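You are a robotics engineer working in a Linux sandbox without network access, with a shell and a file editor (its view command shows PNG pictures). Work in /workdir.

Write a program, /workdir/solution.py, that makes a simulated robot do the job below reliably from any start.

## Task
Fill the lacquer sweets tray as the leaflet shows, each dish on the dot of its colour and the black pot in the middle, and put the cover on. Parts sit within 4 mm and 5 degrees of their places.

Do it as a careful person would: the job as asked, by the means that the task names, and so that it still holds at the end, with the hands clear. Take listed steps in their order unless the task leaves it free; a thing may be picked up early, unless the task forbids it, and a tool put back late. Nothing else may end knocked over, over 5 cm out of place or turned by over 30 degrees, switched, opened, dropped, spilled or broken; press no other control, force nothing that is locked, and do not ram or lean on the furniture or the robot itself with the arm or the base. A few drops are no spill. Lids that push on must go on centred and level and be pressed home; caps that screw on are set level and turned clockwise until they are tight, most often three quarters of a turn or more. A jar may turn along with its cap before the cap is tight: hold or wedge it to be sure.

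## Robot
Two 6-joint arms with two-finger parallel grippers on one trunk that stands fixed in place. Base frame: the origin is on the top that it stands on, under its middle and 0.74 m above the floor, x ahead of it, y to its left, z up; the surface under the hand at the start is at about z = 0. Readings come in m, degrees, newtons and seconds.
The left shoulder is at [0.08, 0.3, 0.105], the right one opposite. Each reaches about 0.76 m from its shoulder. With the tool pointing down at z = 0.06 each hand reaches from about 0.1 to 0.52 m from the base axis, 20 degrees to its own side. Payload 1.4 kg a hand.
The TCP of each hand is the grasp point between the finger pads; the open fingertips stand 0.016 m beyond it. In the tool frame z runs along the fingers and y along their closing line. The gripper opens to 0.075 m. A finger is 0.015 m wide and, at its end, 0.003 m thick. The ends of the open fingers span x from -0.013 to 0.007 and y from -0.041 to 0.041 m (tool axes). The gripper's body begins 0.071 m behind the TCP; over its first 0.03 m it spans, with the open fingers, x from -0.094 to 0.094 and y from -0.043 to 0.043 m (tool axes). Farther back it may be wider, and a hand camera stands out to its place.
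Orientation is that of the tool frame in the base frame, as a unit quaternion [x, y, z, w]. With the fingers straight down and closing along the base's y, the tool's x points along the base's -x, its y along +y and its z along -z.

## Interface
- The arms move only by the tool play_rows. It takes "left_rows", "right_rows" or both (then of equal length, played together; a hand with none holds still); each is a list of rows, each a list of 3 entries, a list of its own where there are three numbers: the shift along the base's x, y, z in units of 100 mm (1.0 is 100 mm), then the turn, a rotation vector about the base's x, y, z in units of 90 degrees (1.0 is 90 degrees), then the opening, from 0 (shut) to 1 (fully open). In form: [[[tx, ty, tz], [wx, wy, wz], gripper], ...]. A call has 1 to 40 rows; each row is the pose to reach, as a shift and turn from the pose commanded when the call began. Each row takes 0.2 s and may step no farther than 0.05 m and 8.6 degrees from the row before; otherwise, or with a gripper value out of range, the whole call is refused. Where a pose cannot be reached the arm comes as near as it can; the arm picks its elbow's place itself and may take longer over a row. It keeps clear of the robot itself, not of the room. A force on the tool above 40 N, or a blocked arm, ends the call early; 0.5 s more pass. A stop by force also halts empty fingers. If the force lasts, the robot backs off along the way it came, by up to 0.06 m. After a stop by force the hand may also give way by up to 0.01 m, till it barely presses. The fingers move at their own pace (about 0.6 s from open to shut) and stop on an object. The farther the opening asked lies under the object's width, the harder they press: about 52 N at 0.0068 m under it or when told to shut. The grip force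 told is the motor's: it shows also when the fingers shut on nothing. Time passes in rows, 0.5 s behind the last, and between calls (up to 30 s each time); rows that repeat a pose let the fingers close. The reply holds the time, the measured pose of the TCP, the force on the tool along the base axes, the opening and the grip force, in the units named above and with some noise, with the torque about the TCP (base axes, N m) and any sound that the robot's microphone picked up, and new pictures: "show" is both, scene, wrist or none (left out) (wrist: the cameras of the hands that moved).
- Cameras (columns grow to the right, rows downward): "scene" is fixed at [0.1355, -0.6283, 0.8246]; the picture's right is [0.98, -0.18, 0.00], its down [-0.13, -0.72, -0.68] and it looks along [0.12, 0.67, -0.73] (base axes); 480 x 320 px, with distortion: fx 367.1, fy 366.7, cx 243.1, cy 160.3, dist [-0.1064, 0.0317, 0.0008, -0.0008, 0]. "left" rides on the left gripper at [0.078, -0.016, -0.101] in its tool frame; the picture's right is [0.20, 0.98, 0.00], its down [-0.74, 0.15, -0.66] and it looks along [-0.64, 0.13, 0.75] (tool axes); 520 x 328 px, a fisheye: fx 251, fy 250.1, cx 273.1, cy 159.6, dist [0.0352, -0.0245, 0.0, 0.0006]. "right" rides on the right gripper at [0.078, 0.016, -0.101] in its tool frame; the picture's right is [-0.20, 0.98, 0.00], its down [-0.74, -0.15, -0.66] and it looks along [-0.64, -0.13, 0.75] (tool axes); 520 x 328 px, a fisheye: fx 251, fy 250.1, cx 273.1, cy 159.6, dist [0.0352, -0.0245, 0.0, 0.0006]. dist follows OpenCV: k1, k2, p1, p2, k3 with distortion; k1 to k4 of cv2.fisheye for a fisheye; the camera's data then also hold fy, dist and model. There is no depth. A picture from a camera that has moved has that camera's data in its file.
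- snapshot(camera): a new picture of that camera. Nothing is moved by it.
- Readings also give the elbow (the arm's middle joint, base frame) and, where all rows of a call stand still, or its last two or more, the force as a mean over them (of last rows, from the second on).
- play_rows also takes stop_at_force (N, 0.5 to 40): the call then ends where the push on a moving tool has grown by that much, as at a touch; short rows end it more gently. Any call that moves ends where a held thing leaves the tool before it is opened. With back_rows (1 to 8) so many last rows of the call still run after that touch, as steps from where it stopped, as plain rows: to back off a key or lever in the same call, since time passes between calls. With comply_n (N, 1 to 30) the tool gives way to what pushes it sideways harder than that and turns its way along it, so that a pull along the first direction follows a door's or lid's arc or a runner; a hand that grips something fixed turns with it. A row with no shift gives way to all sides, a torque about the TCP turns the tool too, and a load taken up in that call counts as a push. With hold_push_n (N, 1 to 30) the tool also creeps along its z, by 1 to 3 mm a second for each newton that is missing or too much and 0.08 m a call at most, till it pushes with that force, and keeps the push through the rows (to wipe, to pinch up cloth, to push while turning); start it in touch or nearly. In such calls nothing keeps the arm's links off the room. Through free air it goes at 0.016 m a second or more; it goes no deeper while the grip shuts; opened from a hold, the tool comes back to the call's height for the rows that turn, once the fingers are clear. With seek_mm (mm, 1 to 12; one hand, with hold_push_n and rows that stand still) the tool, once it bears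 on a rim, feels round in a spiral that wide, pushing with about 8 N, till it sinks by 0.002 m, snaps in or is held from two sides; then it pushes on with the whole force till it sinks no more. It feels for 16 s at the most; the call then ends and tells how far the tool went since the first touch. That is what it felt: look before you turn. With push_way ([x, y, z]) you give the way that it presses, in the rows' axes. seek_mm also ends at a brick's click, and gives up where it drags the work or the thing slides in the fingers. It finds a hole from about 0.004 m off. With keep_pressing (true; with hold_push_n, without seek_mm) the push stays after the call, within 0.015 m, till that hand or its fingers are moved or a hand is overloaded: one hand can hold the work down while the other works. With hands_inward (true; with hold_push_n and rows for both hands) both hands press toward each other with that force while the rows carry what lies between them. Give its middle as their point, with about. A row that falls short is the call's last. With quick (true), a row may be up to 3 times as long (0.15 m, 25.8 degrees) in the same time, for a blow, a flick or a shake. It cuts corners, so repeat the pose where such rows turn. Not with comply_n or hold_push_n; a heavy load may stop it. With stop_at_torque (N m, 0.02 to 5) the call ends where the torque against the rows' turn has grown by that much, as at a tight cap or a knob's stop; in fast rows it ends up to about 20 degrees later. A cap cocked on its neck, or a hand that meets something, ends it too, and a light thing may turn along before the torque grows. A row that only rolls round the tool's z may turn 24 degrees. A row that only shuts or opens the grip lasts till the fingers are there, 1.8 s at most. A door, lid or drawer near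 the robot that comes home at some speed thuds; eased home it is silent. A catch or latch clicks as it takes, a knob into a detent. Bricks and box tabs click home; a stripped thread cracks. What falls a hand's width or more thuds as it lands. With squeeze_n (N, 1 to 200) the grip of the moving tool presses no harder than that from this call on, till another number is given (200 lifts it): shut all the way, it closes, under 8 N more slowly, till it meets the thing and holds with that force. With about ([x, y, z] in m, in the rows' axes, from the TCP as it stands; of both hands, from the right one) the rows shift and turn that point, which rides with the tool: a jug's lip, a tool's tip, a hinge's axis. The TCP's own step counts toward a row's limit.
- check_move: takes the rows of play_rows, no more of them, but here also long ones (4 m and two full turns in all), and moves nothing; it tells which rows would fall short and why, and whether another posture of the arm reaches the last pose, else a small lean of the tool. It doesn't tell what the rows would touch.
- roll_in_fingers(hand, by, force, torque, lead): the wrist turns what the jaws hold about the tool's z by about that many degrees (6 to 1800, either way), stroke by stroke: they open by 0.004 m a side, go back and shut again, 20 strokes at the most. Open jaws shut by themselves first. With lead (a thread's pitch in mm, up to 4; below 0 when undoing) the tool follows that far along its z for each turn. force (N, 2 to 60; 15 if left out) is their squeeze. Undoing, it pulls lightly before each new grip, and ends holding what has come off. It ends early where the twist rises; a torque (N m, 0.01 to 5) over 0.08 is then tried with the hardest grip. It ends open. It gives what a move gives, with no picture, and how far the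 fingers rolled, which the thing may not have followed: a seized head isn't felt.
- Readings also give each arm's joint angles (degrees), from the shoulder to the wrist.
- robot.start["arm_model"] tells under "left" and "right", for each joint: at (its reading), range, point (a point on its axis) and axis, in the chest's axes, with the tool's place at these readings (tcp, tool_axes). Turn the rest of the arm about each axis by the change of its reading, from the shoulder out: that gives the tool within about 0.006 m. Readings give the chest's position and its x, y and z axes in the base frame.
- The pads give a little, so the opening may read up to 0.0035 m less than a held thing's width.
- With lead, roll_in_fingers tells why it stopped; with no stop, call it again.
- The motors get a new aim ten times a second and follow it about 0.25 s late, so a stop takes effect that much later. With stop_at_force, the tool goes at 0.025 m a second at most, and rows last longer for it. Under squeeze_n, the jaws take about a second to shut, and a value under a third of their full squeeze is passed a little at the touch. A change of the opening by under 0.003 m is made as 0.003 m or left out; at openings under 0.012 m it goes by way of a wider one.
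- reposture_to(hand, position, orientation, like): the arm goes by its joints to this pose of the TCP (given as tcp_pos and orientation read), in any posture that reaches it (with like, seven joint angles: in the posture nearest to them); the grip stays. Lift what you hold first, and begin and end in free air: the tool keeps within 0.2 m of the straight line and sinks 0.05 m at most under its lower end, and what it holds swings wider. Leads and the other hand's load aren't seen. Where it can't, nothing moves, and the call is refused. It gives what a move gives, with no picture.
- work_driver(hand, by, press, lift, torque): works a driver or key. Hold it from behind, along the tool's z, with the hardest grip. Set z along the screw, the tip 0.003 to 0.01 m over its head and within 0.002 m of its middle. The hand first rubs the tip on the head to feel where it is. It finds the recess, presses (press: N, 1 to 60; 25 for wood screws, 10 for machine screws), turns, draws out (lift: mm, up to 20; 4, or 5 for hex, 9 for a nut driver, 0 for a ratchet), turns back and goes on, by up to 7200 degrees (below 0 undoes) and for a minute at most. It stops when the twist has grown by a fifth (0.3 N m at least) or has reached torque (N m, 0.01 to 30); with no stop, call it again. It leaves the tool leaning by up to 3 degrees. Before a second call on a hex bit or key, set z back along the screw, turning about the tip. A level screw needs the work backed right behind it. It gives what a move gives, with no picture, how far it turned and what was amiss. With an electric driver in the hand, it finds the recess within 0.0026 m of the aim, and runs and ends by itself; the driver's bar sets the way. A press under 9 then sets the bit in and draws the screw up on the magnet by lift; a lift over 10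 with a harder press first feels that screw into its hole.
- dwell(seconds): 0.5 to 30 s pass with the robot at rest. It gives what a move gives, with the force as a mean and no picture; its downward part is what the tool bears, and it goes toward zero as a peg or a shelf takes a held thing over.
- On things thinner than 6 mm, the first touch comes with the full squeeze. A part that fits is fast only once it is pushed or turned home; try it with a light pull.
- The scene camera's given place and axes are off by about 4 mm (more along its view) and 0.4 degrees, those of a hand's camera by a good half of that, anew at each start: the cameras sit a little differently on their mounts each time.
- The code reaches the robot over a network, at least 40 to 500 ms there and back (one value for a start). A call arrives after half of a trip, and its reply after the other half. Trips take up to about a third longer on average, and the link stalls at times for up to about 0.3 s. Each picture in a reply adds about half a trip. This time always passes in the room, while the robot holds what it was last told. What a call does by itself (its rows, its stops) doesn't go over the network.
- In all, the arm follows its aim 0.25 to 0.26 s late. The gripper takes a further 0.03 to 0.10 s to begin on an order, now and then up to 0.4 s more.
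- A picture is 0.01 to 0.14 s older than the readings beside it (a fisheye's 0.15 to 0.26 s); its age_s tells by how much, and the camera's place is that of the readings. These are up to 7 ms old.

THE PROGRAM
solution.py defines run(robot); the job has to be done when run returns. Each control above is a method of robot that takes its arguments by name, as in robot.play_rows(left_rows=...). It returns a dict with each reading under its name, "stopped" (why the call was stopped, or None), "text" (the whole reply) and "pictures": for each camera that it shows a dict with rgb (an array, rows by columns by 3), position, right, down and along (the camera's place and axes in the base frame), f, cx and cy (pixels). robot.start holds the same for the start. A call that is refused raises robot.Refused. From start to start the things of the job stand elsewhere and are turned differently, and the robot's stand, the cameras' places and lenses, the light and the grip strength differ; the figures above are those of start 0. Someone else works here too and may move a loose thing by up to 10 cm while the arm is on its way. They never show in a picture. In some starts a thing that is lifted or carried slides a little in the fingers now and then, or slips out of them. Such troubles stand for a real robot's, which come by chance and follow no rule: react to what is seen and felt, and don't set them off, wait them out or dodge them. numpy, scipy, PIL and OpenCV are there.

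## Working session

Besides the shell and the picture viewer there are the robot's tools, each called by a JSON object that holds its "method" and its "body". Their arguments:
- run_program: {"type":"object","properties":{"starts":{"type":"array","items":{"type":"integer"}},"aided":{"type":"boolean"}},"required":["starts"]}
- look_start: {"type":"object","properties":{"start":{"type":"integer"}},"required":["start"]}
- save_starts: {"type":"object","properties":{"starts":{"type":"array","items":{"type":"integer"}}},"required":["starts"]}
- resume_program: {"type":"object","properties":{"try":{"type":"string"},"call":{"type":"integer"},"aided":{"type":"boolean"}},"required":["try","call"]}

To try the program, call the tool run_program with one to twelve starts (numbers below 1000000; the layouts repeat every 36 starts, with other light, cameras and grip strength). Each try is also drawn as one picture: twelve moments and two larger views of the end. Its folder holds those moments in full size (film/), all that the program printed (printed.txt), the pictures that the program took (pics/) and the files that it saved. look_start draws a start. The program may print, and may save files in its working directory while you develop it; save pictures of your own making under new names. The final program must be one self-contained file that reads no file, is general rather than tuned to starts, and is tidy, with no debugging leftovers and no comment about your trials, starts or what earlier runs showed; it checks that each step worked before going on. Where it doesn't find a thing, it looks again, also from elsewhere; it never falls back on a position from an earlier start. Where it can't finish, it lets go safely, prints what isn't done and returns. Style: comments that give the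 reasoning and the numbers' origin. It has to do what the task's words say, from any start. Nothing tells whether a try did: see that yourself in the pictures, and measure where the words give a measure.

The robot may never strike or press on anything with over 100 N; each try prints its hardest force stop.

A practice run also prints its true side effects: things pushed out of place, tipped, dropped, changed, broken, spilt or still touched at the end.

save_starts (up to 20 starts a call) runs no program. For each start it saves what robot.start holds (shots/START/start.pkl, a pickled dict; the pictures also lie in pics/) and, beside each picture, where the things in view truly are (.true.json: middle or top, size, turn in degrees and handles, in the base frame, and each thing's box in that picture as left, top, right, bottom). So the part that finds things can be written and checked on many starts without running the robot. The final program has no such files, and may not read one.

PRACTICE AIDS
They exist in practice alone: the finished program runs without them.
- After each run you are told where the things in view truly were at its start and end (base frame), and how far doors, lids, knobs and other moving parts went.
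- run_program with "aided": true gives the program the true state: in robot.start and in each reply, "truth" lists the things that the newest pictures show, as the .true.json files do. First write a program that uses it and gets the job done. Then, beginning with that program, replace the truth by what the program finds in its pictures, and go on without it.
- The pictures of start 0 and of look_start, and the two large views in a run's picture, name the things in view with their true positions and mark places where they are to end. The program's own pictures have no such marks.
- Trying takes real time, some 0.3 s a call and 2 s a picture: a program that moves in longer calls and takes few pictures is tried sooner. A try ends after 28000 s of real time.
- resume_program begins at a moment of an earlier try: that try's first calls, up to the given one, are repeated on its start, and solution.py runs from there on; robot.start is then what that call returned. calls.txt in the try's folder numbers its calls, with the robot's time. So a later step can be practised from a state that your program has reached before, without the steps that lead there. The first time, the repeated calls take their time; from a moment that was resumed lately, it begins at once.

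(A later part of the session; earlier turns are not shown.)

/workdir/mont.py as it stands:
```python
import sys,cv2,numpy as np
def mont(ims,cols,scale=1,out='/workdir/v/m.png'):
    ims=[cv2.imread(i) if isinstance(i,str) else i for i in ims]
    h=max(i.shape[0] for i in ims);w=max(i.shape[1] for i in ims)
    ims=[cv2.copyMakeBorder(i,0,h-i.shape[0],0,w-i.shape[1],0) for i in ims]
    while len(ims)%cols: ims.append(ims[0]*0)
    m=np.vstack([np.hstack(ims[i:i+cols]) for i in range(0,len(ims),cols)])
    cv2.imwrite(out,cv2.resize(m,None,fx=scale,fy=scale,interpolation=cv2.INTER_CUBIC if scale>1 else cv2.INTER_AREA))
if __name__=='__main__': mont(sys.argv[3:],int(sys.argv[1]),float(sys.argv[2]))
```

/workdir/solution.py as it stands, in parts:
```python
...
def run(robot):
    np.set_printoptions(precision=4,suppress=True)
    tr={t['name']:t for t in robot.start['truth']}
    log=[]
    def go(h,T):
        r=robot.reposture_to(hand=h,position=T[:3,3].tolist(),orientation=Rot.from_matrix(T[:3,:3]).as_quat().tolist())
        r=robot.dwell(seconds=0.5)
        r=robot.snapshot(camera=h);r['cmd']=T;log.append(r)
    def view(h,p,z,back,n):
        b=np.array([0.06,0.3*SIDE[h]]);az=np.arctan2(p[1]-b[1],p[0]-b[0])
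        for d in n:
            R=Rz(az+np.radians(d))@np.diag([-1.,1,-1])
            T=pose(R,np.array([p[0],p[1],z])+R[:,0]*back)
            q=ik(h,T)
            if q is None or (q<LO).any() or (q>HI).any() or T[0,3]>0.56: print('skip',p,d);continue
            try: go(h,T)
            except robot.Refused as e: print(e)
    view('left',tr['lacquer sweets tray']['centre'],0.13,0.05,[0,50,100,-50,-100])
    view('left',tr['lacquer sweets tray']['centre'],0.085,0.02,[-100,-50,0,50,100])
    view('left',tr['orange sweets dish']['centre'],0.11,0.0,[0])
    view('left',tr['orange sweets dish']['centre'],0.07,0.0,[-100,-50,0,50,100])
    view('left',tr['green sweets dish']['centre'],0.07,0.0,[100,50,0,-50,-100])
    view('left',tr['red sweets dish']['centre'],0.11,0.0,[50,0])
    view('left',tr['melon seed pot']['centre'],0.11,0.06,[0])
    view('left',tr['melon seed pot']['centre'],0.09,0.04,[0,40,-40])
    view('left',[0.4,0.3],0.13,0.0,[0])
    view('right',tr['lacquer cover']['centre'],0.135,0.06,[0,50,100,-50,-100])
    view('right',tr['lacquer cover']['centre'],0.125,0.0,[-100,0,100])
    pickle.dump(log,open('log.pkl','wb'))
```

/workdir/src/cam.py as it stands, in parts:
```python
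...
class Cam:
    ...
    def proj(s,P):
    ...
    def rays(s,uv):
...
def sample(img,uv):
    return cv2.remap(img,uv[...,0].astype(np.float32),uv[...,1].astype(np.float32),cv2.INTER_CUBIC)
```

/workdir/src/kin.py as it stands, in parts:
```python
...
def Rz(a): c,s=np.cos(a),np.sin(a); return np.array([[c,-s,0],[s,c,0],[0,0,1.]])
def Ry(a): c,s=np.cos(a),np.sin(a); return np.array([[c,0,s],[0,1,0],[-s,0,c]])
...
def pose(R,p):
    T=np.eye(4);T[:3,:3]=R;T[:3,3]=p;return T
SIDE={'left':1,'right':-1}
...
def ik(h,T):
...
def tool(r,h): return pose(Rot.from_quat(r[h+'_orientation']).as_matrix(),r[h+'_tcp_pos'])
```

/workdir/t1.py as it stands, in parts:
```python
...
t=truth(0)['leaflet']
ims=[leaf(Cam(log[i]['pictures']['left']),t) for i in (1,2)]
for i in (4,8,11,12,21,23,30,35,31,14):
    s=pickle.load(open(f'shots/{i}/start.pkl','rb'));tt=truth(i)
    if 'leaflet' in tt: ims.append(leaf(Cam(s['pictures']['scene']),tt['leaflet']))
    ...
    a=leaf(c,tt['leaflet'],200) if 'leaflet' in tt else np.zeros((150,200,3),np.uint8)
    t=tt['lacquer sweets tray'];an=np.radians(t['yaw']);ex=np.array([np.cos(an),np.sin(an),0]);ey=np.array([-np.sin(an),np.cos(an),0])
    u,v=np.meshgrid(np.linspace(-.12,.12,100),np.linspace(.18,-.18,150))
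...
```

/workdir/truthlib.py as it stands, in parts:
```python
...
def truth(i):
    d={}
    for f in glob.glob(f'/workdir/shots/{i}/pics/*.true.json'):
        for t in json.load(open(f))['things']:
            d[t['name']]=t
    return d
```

View /workdir/v/a.png

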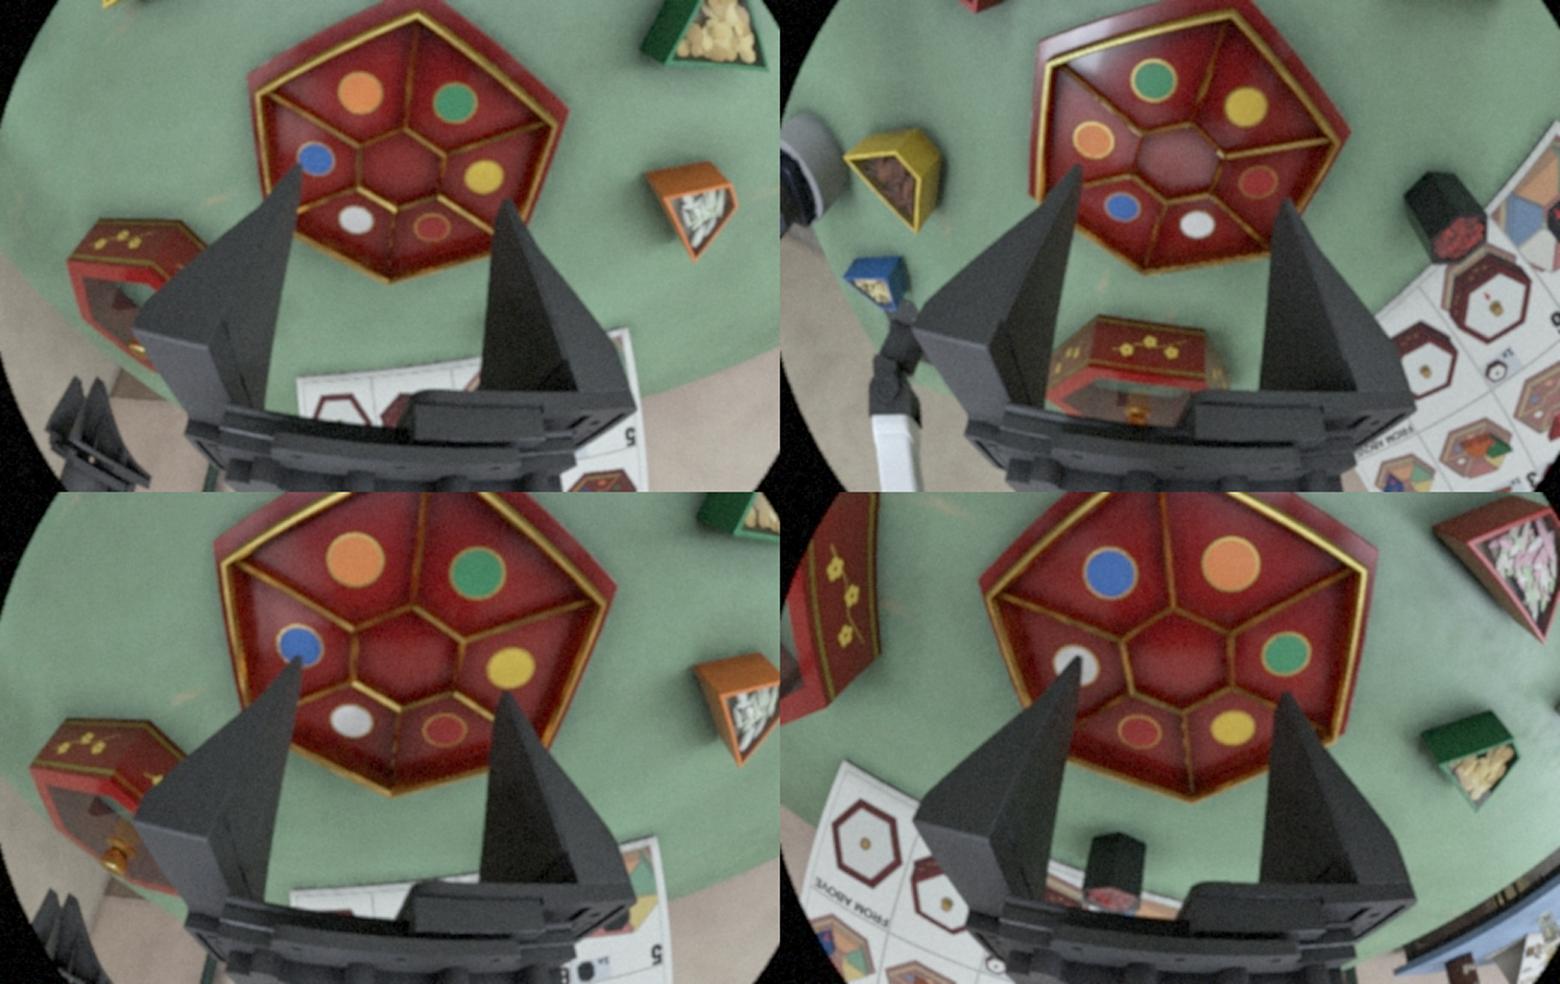

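View /workdir/v/b.png

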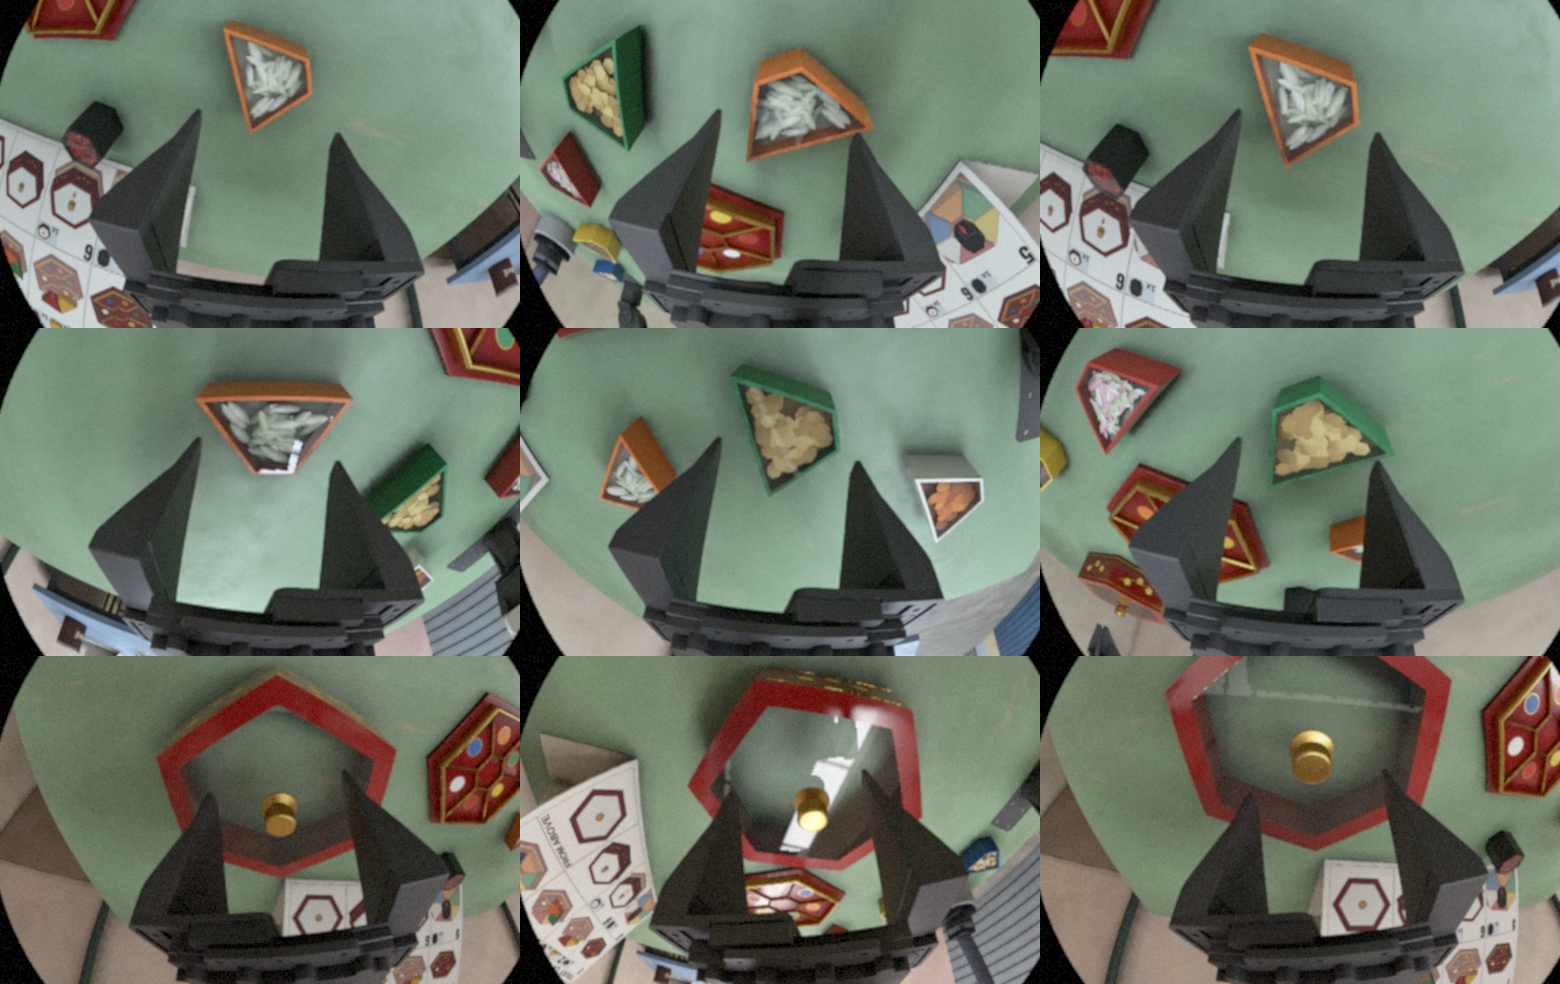

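```bash
cd /workdir; cat > t2.py <<'E'
import sys;sys.path.insert(0,'src')
from cam import *;from kin import *;from truthlib import *;from mont import mont
import pickle
from scipy.optimize import least_squares
np.set_printoptions(precision=4,suppress=True,linewidth=150)
log=pickle.load(open('runs/005_start0/log.pkl','rb'))
cams=[Cam(list(r['pictures'].values())[0]) for r in log]
Tt=pose(Rz(np.radians(-87)),[0.349,0.096,0])
ang=np.radians(90+60*np.arange(6))
cols=np.array([[150,35,35],[175,150,40],[40,110,60],[190,100,40],[40,80,160],[185,185,185]])
def ex(v): return pose(Rot.from_rotvec(v[:3]).as_matrix(),v[3:])
def tf(T,P): return P@T[:3,:3].T+T[:3,3]
inv=np.linalg.inv
out=[]
for c in cams[:10]:
    img=cv2.GaussianBlur(c.rgb.astype(np.float32),(0,0),1)
    T=inv(c.T)@Tt
    D=np.c_[0.06*np.cos(ang),0.06*np.sin(ang),np.full(6,0.008)]
    best=None
    for dx in np.arange(-.03,.03,.003):
      for dy in np.arange(-.03,.03,.003):
        for a in np.arange(-.1,.11,.05):
          T2=T@ex([0,0,a,dx,dy,0]);s=sample(cv2.blur(img,(1,1)) if 0 else img,c.proj(tf(T2,D))[None])[0]
          e=np.minimum(np.linalg.norm(s-cols,axis=1),90).sum()
          if best is None or e<best[0]:best=(e,T2)
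    T=best[1]
    th=np.linspace(0,2*np.pi,40,endpoint=False);n=np.c_[np.cos(th),np.sin(th),0*th]
    for it,rng in enumerate([.009,.007,.005,.003,.002,.002]):
        rr=0.013+np.linspace(-rng,rng,41)
        P=D[:,None,None]+n[None,:,None]*rr[None,None,:,None]
        uv=c.proj(tf(T,P)).reshape(240,41,2);pr=sample(img,uv)
        g=-np.gradient(pr.sum(-1),axis=1);k=g.argmax(1);obs=uv[np.arange(240),k]
        ok=(pr[:,-1,0]>1.8*pr[:,-1,1])&(k>0)&(k<40)&(obs[:,1]>3)
        ray=c.rays(obs)[ok];Di=np.repeat(D,40,0)[ok]
        def res(v):
            Ti=inv(T@ex(v[:6]));r=ray@Ti[:3,:3].T;o=Ti[:3,3];X=o+r*((0.008-o[2])/r[:,2])[:,None]
            return (np.linalg.norm(X-Di,axis=1)-v[6])*1000
        s=least_squares(res,[0,0,0,0,0,0,.013],loss='cauchy',f_scale=0.5 if it>2 else 2);T=T@ex(s.x[:6])
    W=Tt@inv(T);E=inv(c.T)@W
    print(s.x[6].round(4),np.median(abs(s.fun)).round(2),'rot',np.degrees(Rot.from_matrix(W[:3,:3]@c.T[:3,:3].T).as_rotvec()).round(2),'pos',(W[:3,3]-c.T[:3,3])*1000)
    out.append(T)
pickle.dump(out,open('trayT.pkl','wb'))
ims=[]
u,v=np.meshgrid(np.linspace(-.13,.13,780),np.linspace(.13,-.13,780))
for i in (0,3,7,9):
    ims.append((255*(sample(cams[i].rgb,cams[i].proj(tf(out[i],np.stack([u,v,0*u+.008],-1))))[...,::-1]/255.)**.7).astype(np.uint8))
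mont(ims,2,0.8)
E
python3 t2.py
```

```text
0.0141 0.36 rot [-1.82  0.3   2.77] pos [-5.8879  1.8719  5.3953]
0.0142 0.29 rot [-1.71 -0.2   3.03] pos [-4.6813  0.5981  7.7154]
0.0139 0.43 rot [-2.2  -1.72  2.6 ] pos [-10.1334   2.29    12.1287]
0.0139 0.45 rot [-1.81 -1.83  3.32] pos [-16.4083   4.1894   3.2824]
0.0138 0.41 rot [-0.8  -1.6   2.52] pos [-11.3499   2.5992  10.3523]
0.0138 0.29 rot [-0.84 -0.5   2.7 ] pos [-7.5228  4.1983  4.3024]
0.0136 0.36 rot [-1.05 -1.52  2.97] pos [-13.5399   1.5121   2.8166]
0.014 0.35 rot [-1.45 -0.26  2.78] pos [-6.9718  0.3665  3.4298]
0.0141 0.33 rot [-1.44 -0.01  2.72] pos [-3.103  -0.0465  5.9009]
0.0138 0.33 rot [-2.02 -2.17  2.48] pos [-8.7222  2.3156  8.4651]
```

View /workdir/v/m.png

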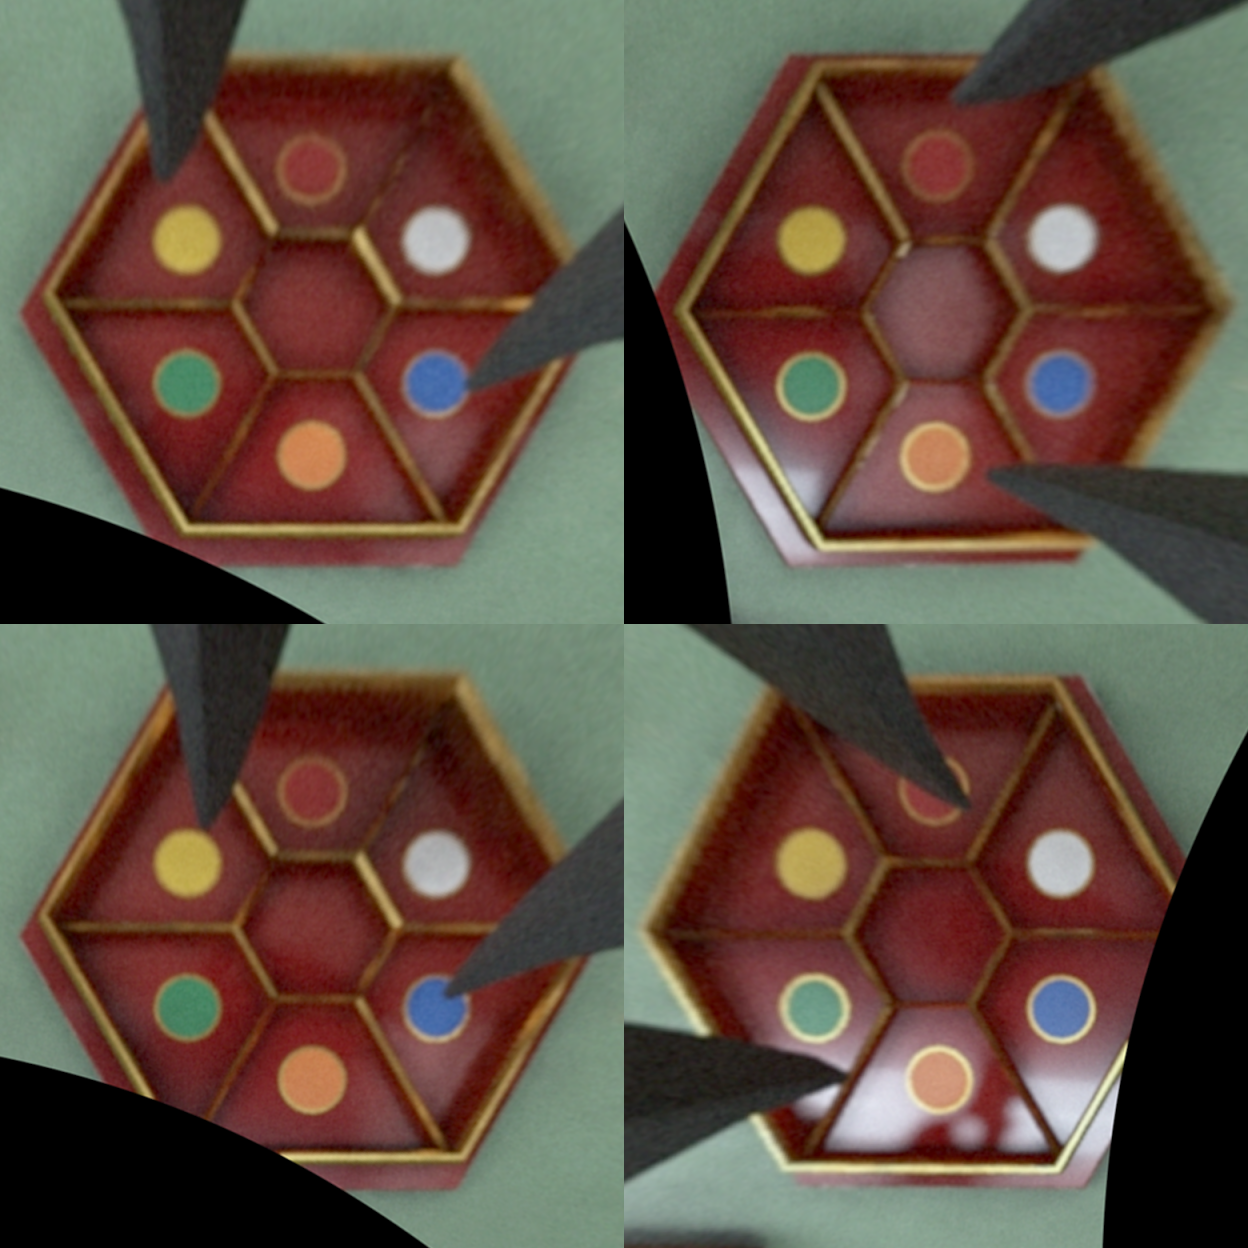

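```bash
cd /workdir; cat > t3.py <<'E'
exec(open('t2.py').read().split('out=[]')[0])
import matplotlib;matplotlib.use('Agg');import matplotlib.pyplot as plt
out=pickle.load(open('trayT.pkl','rb'))
k=0.058/0.06
fig,ax=plt.subplots(2,1,figsize=(15,12))
for c,T in zip(cams,out):
    T=T.copy();T[:3,3]=(T[:3,3]+T[:3,2]*0.008)*k   # origin on the floor
    o=inv(T)[:3,3]
    for j,(a0,lo,hi,al) in enumerate([(90,0.015,0.125,.008),(0,-.02,.02,.02)]):
      for a in np.radians(a0+60*np.arange(6)):
        n=np.array([np.cos(a),np.sin(a),0]);t=np.array([-n[1],n[0],0])
        s=np.linspace(lo,hi,400);w=np.linspace(-al,al,15)
        if j==0: P=s[None,:,None]*n+w[:,None,None]*t*(s[None,:,None]/.03);sl=(0.09-o@n)/o[2]
        else: P=s[None,:,None]*t+(w[:,None,None]+.075)*n;sl=-o@t/o[2]
        pr=np.median(sample(c.rgb,c.proj(tf(T,P))),0)/255
        ax[j].imshow(pr[None]**.7,extent=[lo*1e3,hi*1e3,sl-.012,sl+.012],aspect='auto')
ax[0].set_ylim(-.5,1.6);ax[1].set_ylim(-1,1);ax[0].set_xticks(range(15,126,5));ax[1].set_xticks(range(-20,21,2))
for a in ax:a.grid(alpha=.3);a.set_facecolor('k')
plt.tight_layout();plt.savefig('v/m.png')
E
python3 t3.py
```

```text
Traceback (most recent call last):
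  File "/workdir/t3.py", line 2, in <module>
    import matplotlib;matplotlib.use('Agg');import matplotlib.pyplot as plt
    ^^^^^^^^^^^^^^^^^
ModuleNotFoundError: No module named 'matplotlib'
```

View /workdir/v/m.png

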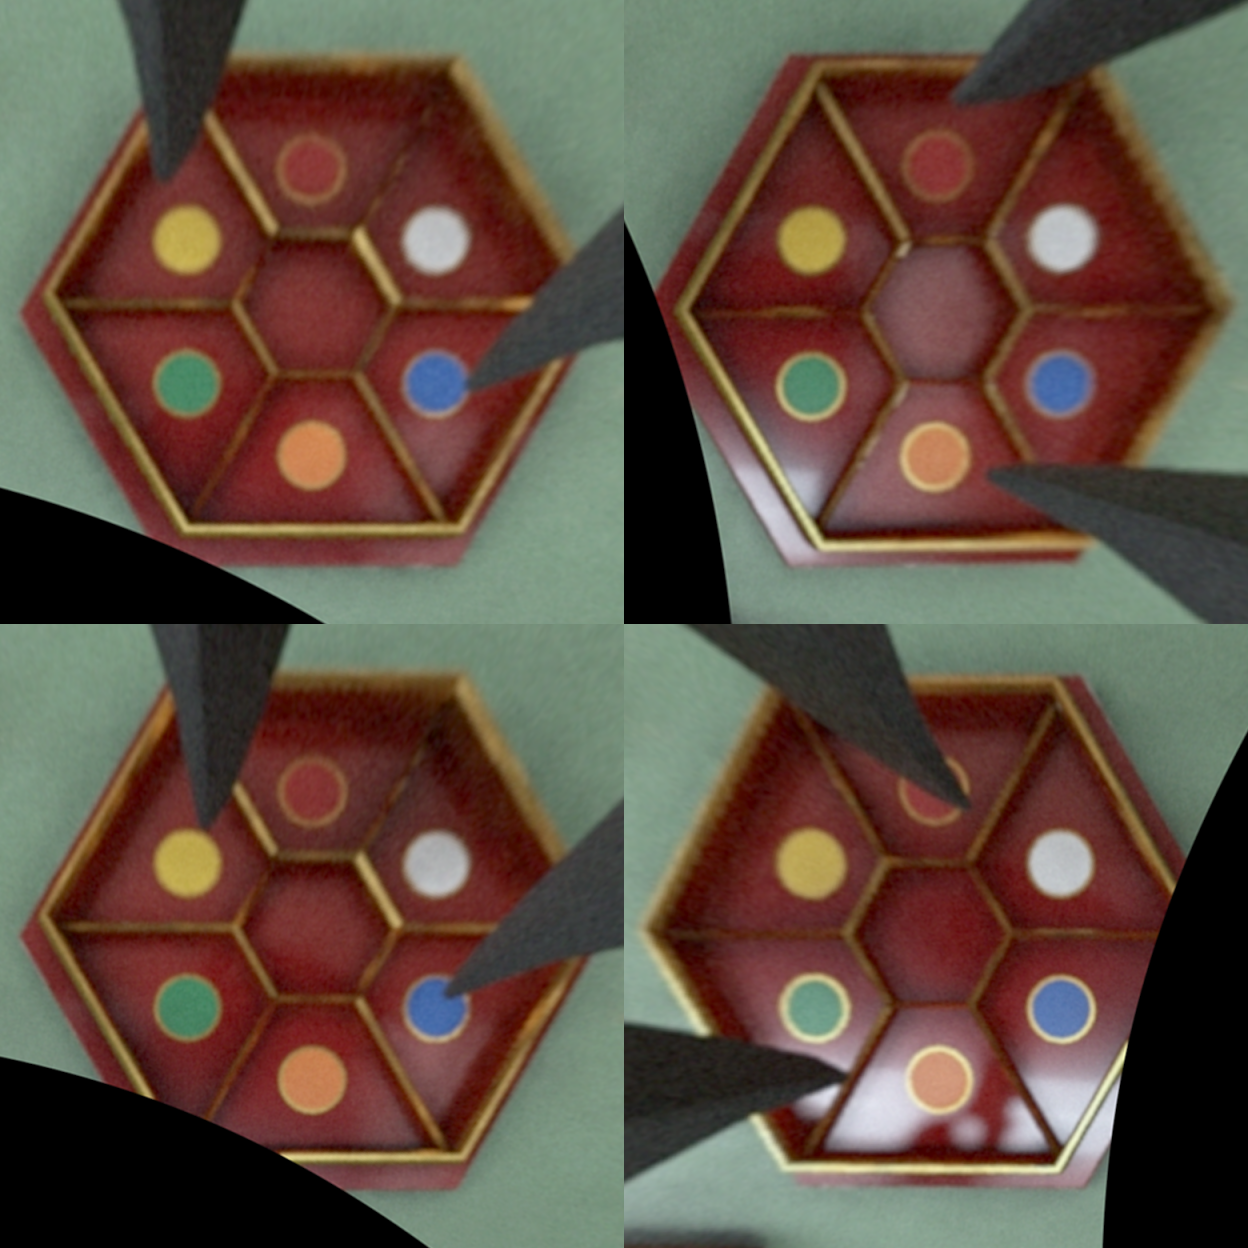

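```bash
cd /workdir; cat > t3.py <<'E'
exec(open('t2.py').read().split('out=[]')[0])
out=pickle.load(open('trayT.pkl','rb'))
k=0.058/0.06
W,H=1320,420
cv=[np.zeros((H,W,3),np.uint8) for _ in range(2)]
spec=[(90,0.015,0.125,.008,-.5,1.6,5),(0,-.02,.02,.012,-1.05,1.05,2)]
for c,T in zip(cams,out):
    T=T.copy();T[:3,3]=(T[:3,3]+T[:3,2]*0.008)*k   # origin on the floor
    o=inv(T)[:3,3]
    for j,(a0,lo,hi,al,s0,s1,_) in enumerate(spec):
      for a in np.radians(a0+60*np.arange(6)):
        n=np.array([np.cos(a),np.sin(a),0]);t=np.array([-n[1],n[0],0])
        s=np.linspace(lo,hi,W);w=np.linspace(-al,al,15)
        if j==0: P=s[None,:,None]*n+w[:,None,None]*t*(s[None,:,None]/.03);sl=(0.09-o@n)/o[2]
        else: P=s[None,:,None]*t+(w[:,None,None]+.075)*n;sl=-o@t/o[2]
        pr=np.median(sample(c.rgb,c.proj(tf(T,P))),0)/255
        y=int((s1-sl)/(s1-s0)*H)
        if 3<y<H-3: cv[j][y-3:y+3]=(255*pr[None,:,::-1]**.7)
for j,(a0,lo,hi,al,s0,s1,st) in enumerate(spec):
    for m in range(int(lo*1e3),int(hi*1e3)+1,st):
        x=int((m/1e3-lo)/(hi-lo)*W);cv[j][::4,min(x,W-1)]=255;cv2.putText(cv[j],str(m),(x+2,H-4),0,.4,(255,255,0))
    for sl in np.arange(-1,1.6,.5):
        y=int((s1-sl)/(s1-s0)*H);cv2.putText(cv[j],'-%.1f'%sl if 0 else '_%.1f'%sl,(0,y),0,.45,(255,255,0))
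cv2.imwrite('v/m.png',np.vstack(cv))
E
python3 t3.py
```

```text
(no output)
```

View /workdir/v/m.png

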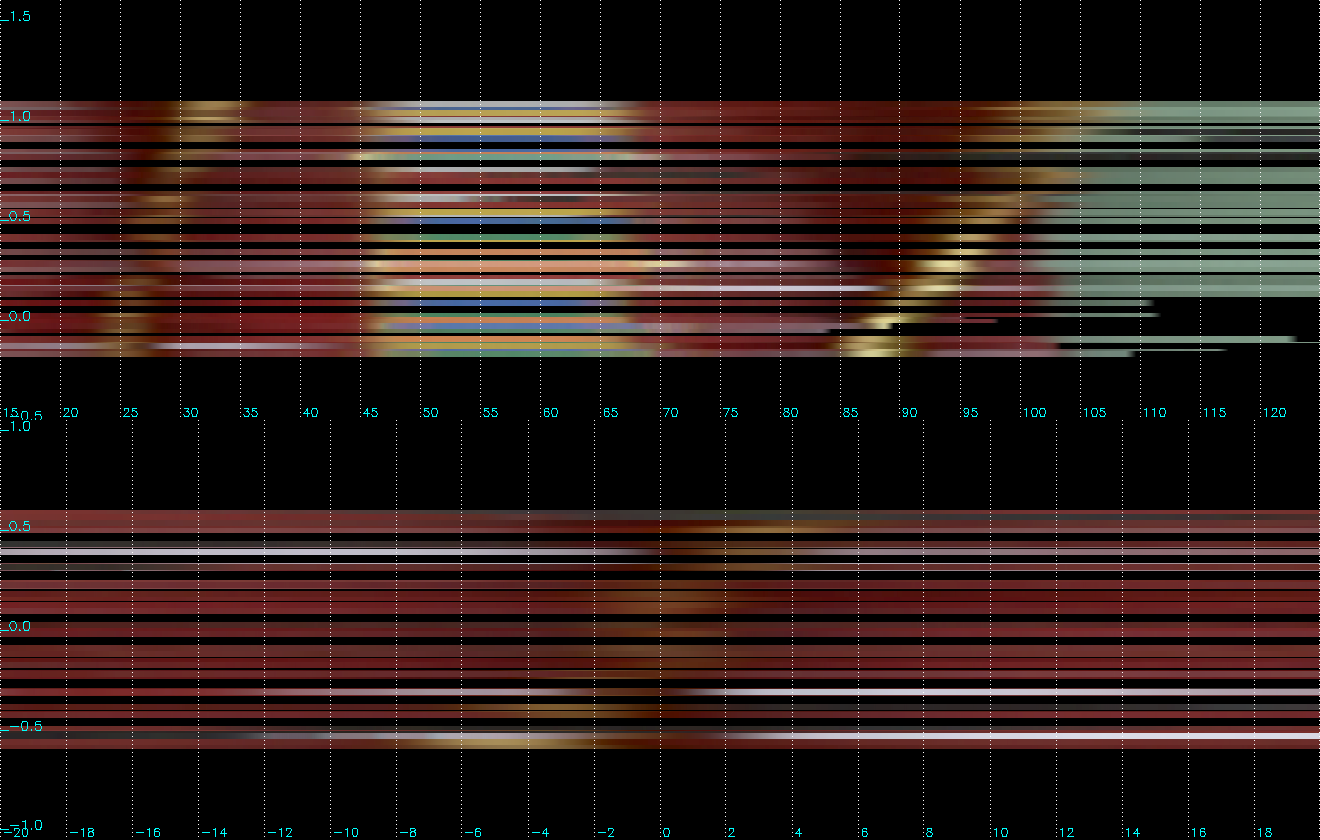

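```bash
cd /workdir
cat > t4.py <<'E'
import sys;sys.path.insert(0,'src')
from kin import *;from truthlib import *
LO=np.radians([-140,-85,28,-84,-80,-112]);HI=np.radians([140,115,170,84,80,112])
def ok(h,T):
    q=ik(h,T);return q is not None and (q>LO).all() and (q<HI).all()
D=np.diag([-1.,1,-1])
def G(flip,t,z): return pose(Rz(flip)@D@Ry(np.radians(t)),[0,0,z])
up=lambda T,d:pose(np.eye(3),[0,0,d])@T
order=['red','yellow','green','orange','blue','white']
tl=[0,10,-10,20,-20,30,-30,40,-40,50,-50]
for i in range(36):
    d=truth(i);tt=d['lacquer sweets tray'];Tt=pose(Rz(np.radians(tt['yaw'])),tt['centre'][:2]+[0]);s=''
    for k,n in enumerate(order+['pot','cover']):
        t=d.get({'pot':'melon seed pot','cover':'lacquer cover'}.get(n,n+' sweets dish'))
        if t is None: s+='   ?     ';continue
        P=pose(Rz(np.radians(t['yaw'])),t['centre'][:2]+[0])
        if k<6: S=[Tt@pose(Rz(k*np.pi/3),[0,0,.006])@pose(np.eye(3),[0,.058,0])];fl=[0,np.pi];z=.03;lift=.04
        else: S=[Tt@pose(Rz(j*np.pi/3),[0,0,.006]) for j in range(6)];fl=np.arange(6)*np.pi/3 if k==6 else np.arange(12)*np.pi/6;z=.055 if k==6 else .08;lift=.04 if k==6 else .06
        pick=lambda h,g:ok(h,P@g) and ok(h,up(P@g,.01))
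        put=lambda h,g:any(ok(h,x@g) and ok(h,up(x@g,lift)) for x in S)
        f=lambda c:next((abs(a) for a in tl for h in SIDE for b in fl if c(h,G(b,a,z))),99)
        s+='%2d/%2d/%2d '%(f(pick),f(put),f(lambda h,g:pick(h,g) and put(h,g)))
    print('%2d'%i,s.replace(' 0',' .'))
E
python3 t4.py
```

```text
 0  ./ ./ .  ./ ./99  ./ ./ .  ./ ./ .  ./ ./ .  ./ ./ . 20/ ./20  ./ ./30 
 1  ./ ./ .  ./ ./20  ./ ./99  ./ ./99  ./ ./ .    ?      ./ ./ . 10/ ./50 
 2  ./ ./ .  ./ ./ . 20/ ./99  ./ ./10  ./ ./10  ./ ./ .  ./ ./ . 10/ ./40 
 3  ./10/10  ./ ./ .  ./ ./ .  ./ ./99  ./ ./ .  ./ ./20 20/ ./20  ./10/10 
 4  ./ ./ .  ./ ./ .  ./ ./ .  ./ ./ .  ./ ./ .  ./ ./ .  ./ ./ .  ./ ./30 
 5  ./ ./ .  ./ ./ .  ./ ./99  ./10/10  ./30/30  ./10/10  ./ ./ .  ./10/30 
 6  ./ ./10  ./ ./ .  ./10/99  ./30/40  ./20/20  ./ ./ .  ./10/10  ./20/20 
 7  ./ ./ .  ./ ./ .  ./ ./ . 50/ ./99  ./ ./20  ./ ./ . 10/ ./10 10/ ./50 
 8  ./ ./ .  ./ ./ .  ./ ./ . 10/ ./99  ./ ./ .  ./ ./ . 10/ ./10  ./10/40 
 9  ./ ./20  ./ ./ .  ./ ./ .  ./ ./ .  ./ ./99  ./ ./ . 30/ ./30  ./ ./30 
10 20/ ./99  ./ ./ .  ./ ./ . 99/ ./99  ./ ./ .  ./ ./ . 10/ ./10  ./ ./30 
11  ./ ./ .  ./ ./ . 20/ ./99  ./ ./99  ./ ./ .  ./ ./ .  ./ ./ .  ./ ./30 
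12 20/10/20  ./ ./ .  ./ ./ . 10/ ./10  ./ ./ .  ./ ./ .  ./ ./ .  ./10/10 
13  ./ ./ .  ./ ./ .  ./ ./ .  ./ ./ .  ./ ./ .  ./ ./99  ./ ./10  ./ ./ . 
14  ./10/10  ./ ./ .  ./ ./10  ./10/99  ./20/99  ./20/20  ./20/20 30/20/30 
15  ./ ./20  ./ ./10 40/ ./99  ./ ./ .  ./ ./ .  ./ ./ . 20/ ./20 10/ ./10 
16  ./20/99  ./10/20  ./ ./ .  ./ ./ .  ./ ./ .  ./10/99  ./ ./10  ./20/20 
17  ./ ./ .  ./ ./ .  ./10/20  ./30/99  ./10/99  ./ ./ .  ./10/10  ./20/20 
18  ./ ./ .  ./ ./20  ./ ./ .    ?      ./ ./ .  ./ ./ . 20/ ./20 10/ ./20 
19  ./ ./ .  ./ ./ .  ./10/99  ./ ./99  ./10/10  ./ ./ . 40/ ./40  ./10/10 
20  ./ ./99  ./10/10  ./ ./99  ./ ./ .  ./ ./99  ./ ./ . 10/ ./40  ./10/10 
21  ./10/99  ./ ./20  ./ ./ .  ./ ./ .  ./ ./ .  ./ ./20  ./ ./ .  ./20/20 
22  ./ ./30  ./ ./40  ./ ./ .  ./ ./99  ./ ./ .  ./ ./ .  ./ ./ .  ./ ./ . 
23  ./ ./ .  ./ ./99  ./ ./ . 10/ ./99  ./ ./ .  ./ ./ . 30/ ./30  ./ ./30 
24 30/ ./99  ./ ./ .  ./ ./ .  ./ ./ .  ./ ./ .  ./ ./99 20/ ./20  ./ ./ . 
25 10/ ./10  ./ ./10  ./ ./50  ./ ./10  ./ ./ .  ./ ./10 10/ ./10  ./ ./ . 
26  ./ ./ .  ./ ./ .  ./ ./10  ./ ./ .    ?     10/ ./10  ./ ./ . 10/ ./40 
27  ./ ./ .  ./ ./99  ./ ./ .  ./ ./ .  ./ ./99  ./ ./20 30/ ./30  ./ ./ . 
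28  ./10/99  ./20/20  ./30/30 10/10/10  ./ ./50  ./ ./10  ./10/20  ./20/20 
29  ./ ./ .  ./ ./ .  ./ ./ .  ./ ./10  ./ ./10  ./ ./40  ./ ./20 10/ ./10 
30  ./10/10  ./ ./10 10/ ./10  ./ ./99  ./ ./ .  ./ ./10 30/ ./30  ./20/20 
31  ./ ./99  ./ ./ .  ./ ./10 30/ ./99  ./ ./99  ./ ./ . 30/ ./30  ./ ./ . 
32 10/ ./10  ./ ./ . 10/ ./10  ./ ./ .  ./ ./ .  ./ ./ .  ./ ./ .  ./ ./ . 
33  ./10/20  ./20/40  ./10/10  ./ ./ .  ./ ./99  ./ ./ .  ./10/10  ./20/20 
34  ./10/10  ./ ./10  ./ ./10  ./10/30  ./20/20  ./30/30 30/10/30  ./20/20 
35  ./20/50  ./20/20  ./ ./ .  ./ ./20  ./ ./ .  ./10/10  ./10/30  ./20/20 
```

```bash
cd /workdir; python3 - <<'E'
import sys;sys.path.insert(0,'/workdir')
from mont import mont
import cv2,numpy as np
l=open('/tmp/l').read().split()
def g(f,x,y,w=180,h=140,s=2.8):
    im=(255*(cv2.imread(f)/255.)**0.65).astype(np.uint8)[y:y+h,x:x+w]
    return cv2.resize(im,(504,392),interpolation=cv2.INTER_CUBIC)
mont([g(l[11],205,35),g(l[19],205,35),g(l[17],340,100),g(l[30],227,65,90,70),g('runs/004_start0/pics/010_left.png',300,0,130,100),g(l[3],170,170)],3,1,'v/a.png')
E
```

```text
(no output)
```

View /workdir/v/a.png

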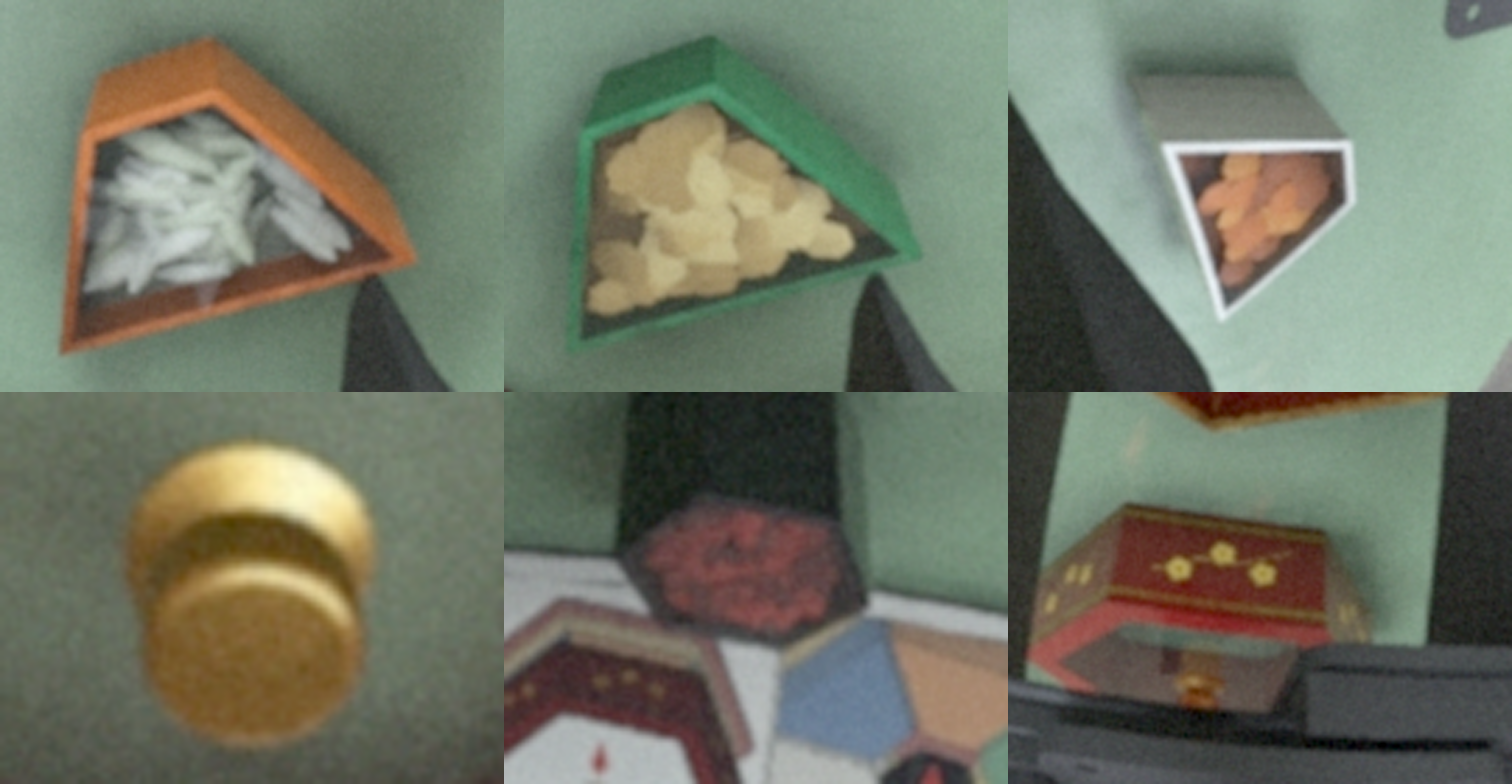

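```bash
cd /workdir; cat > t5.py <<'E'
exec(open('t2.py').read().split('out=[]')[0])
c=cams[13];M=inv(tool(log[13],'left'))@c.T;print(M)
def bp(uv,y):
    r=M[:3,:3]@c.rays(np.array(uv,float));return (M[:3,3]+r*(y-M[1,3])/r[1])*1000
for uv in [(201,110),(197,111),(197,150),(178,275),(140,238),(148,280)]:print(uv,bp(uv,-.0375))
for uv in [(338,132),(332,140),(327,170),(320,260),(400,255),(365,190)]:print(uv,bp(uv,.0375))
ims=[]
for i in (13,30):
    im=(255*(cams[i].rgb[...,::-1]/255.)**0.45).astype(np.uint8)[90:,70:450];im=cv2.resize(im,None,fx=2,fy=2,interpolation=cv2.INTER_CUBIC)
    for x in range(80,450,20):
        im[::6,(x-70)*2]=255;cv2.putText(im,str(x),((x-70)*2,10),0,.35,(0,0,255))
    for y in range(100,328,20):
        im[(y-90)*2,::6]=255;cv2.putText(im,str(y),(0,(y-90)*2),0,.35,(0,0,255))
    ims.append(im)
mont(ims,2,1)
for i in range(0,36,5):
    s=pickle.load(open(f'shots/{i}/start.pkl','rb'))
    for h in SIDE:
        cc=Cam(s['pictures'][h]);print(i,h,(inv(tool(s,h))@cc.T)[:3,3],(inv(tool(s,h))@cc.T)[:3,2],cc.fx,cc.cx,cc.cy,cc.k,cc.rgb.shape)
E
python3 t5.py
```

```text
Traceback (most recent call last):
  File "/workdir/t5.py", line 2, in <module>
    c=cams[13];M=inv(tool(log[13],'left'))@c.T;print(M)
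                     ~~~~^^^^^^^^^^^^^^^^
  File "/workdir/src/kin.py", line 33, in tool
    def tool(r,h): return pose(Rot.from_quat(r[h+'_orientation']).as_matrix(),r[h+'_tcp_pos'])
                                             ~^^^^^^^^^^^^^^^^^^
KeyError: 'left_orientation'
```

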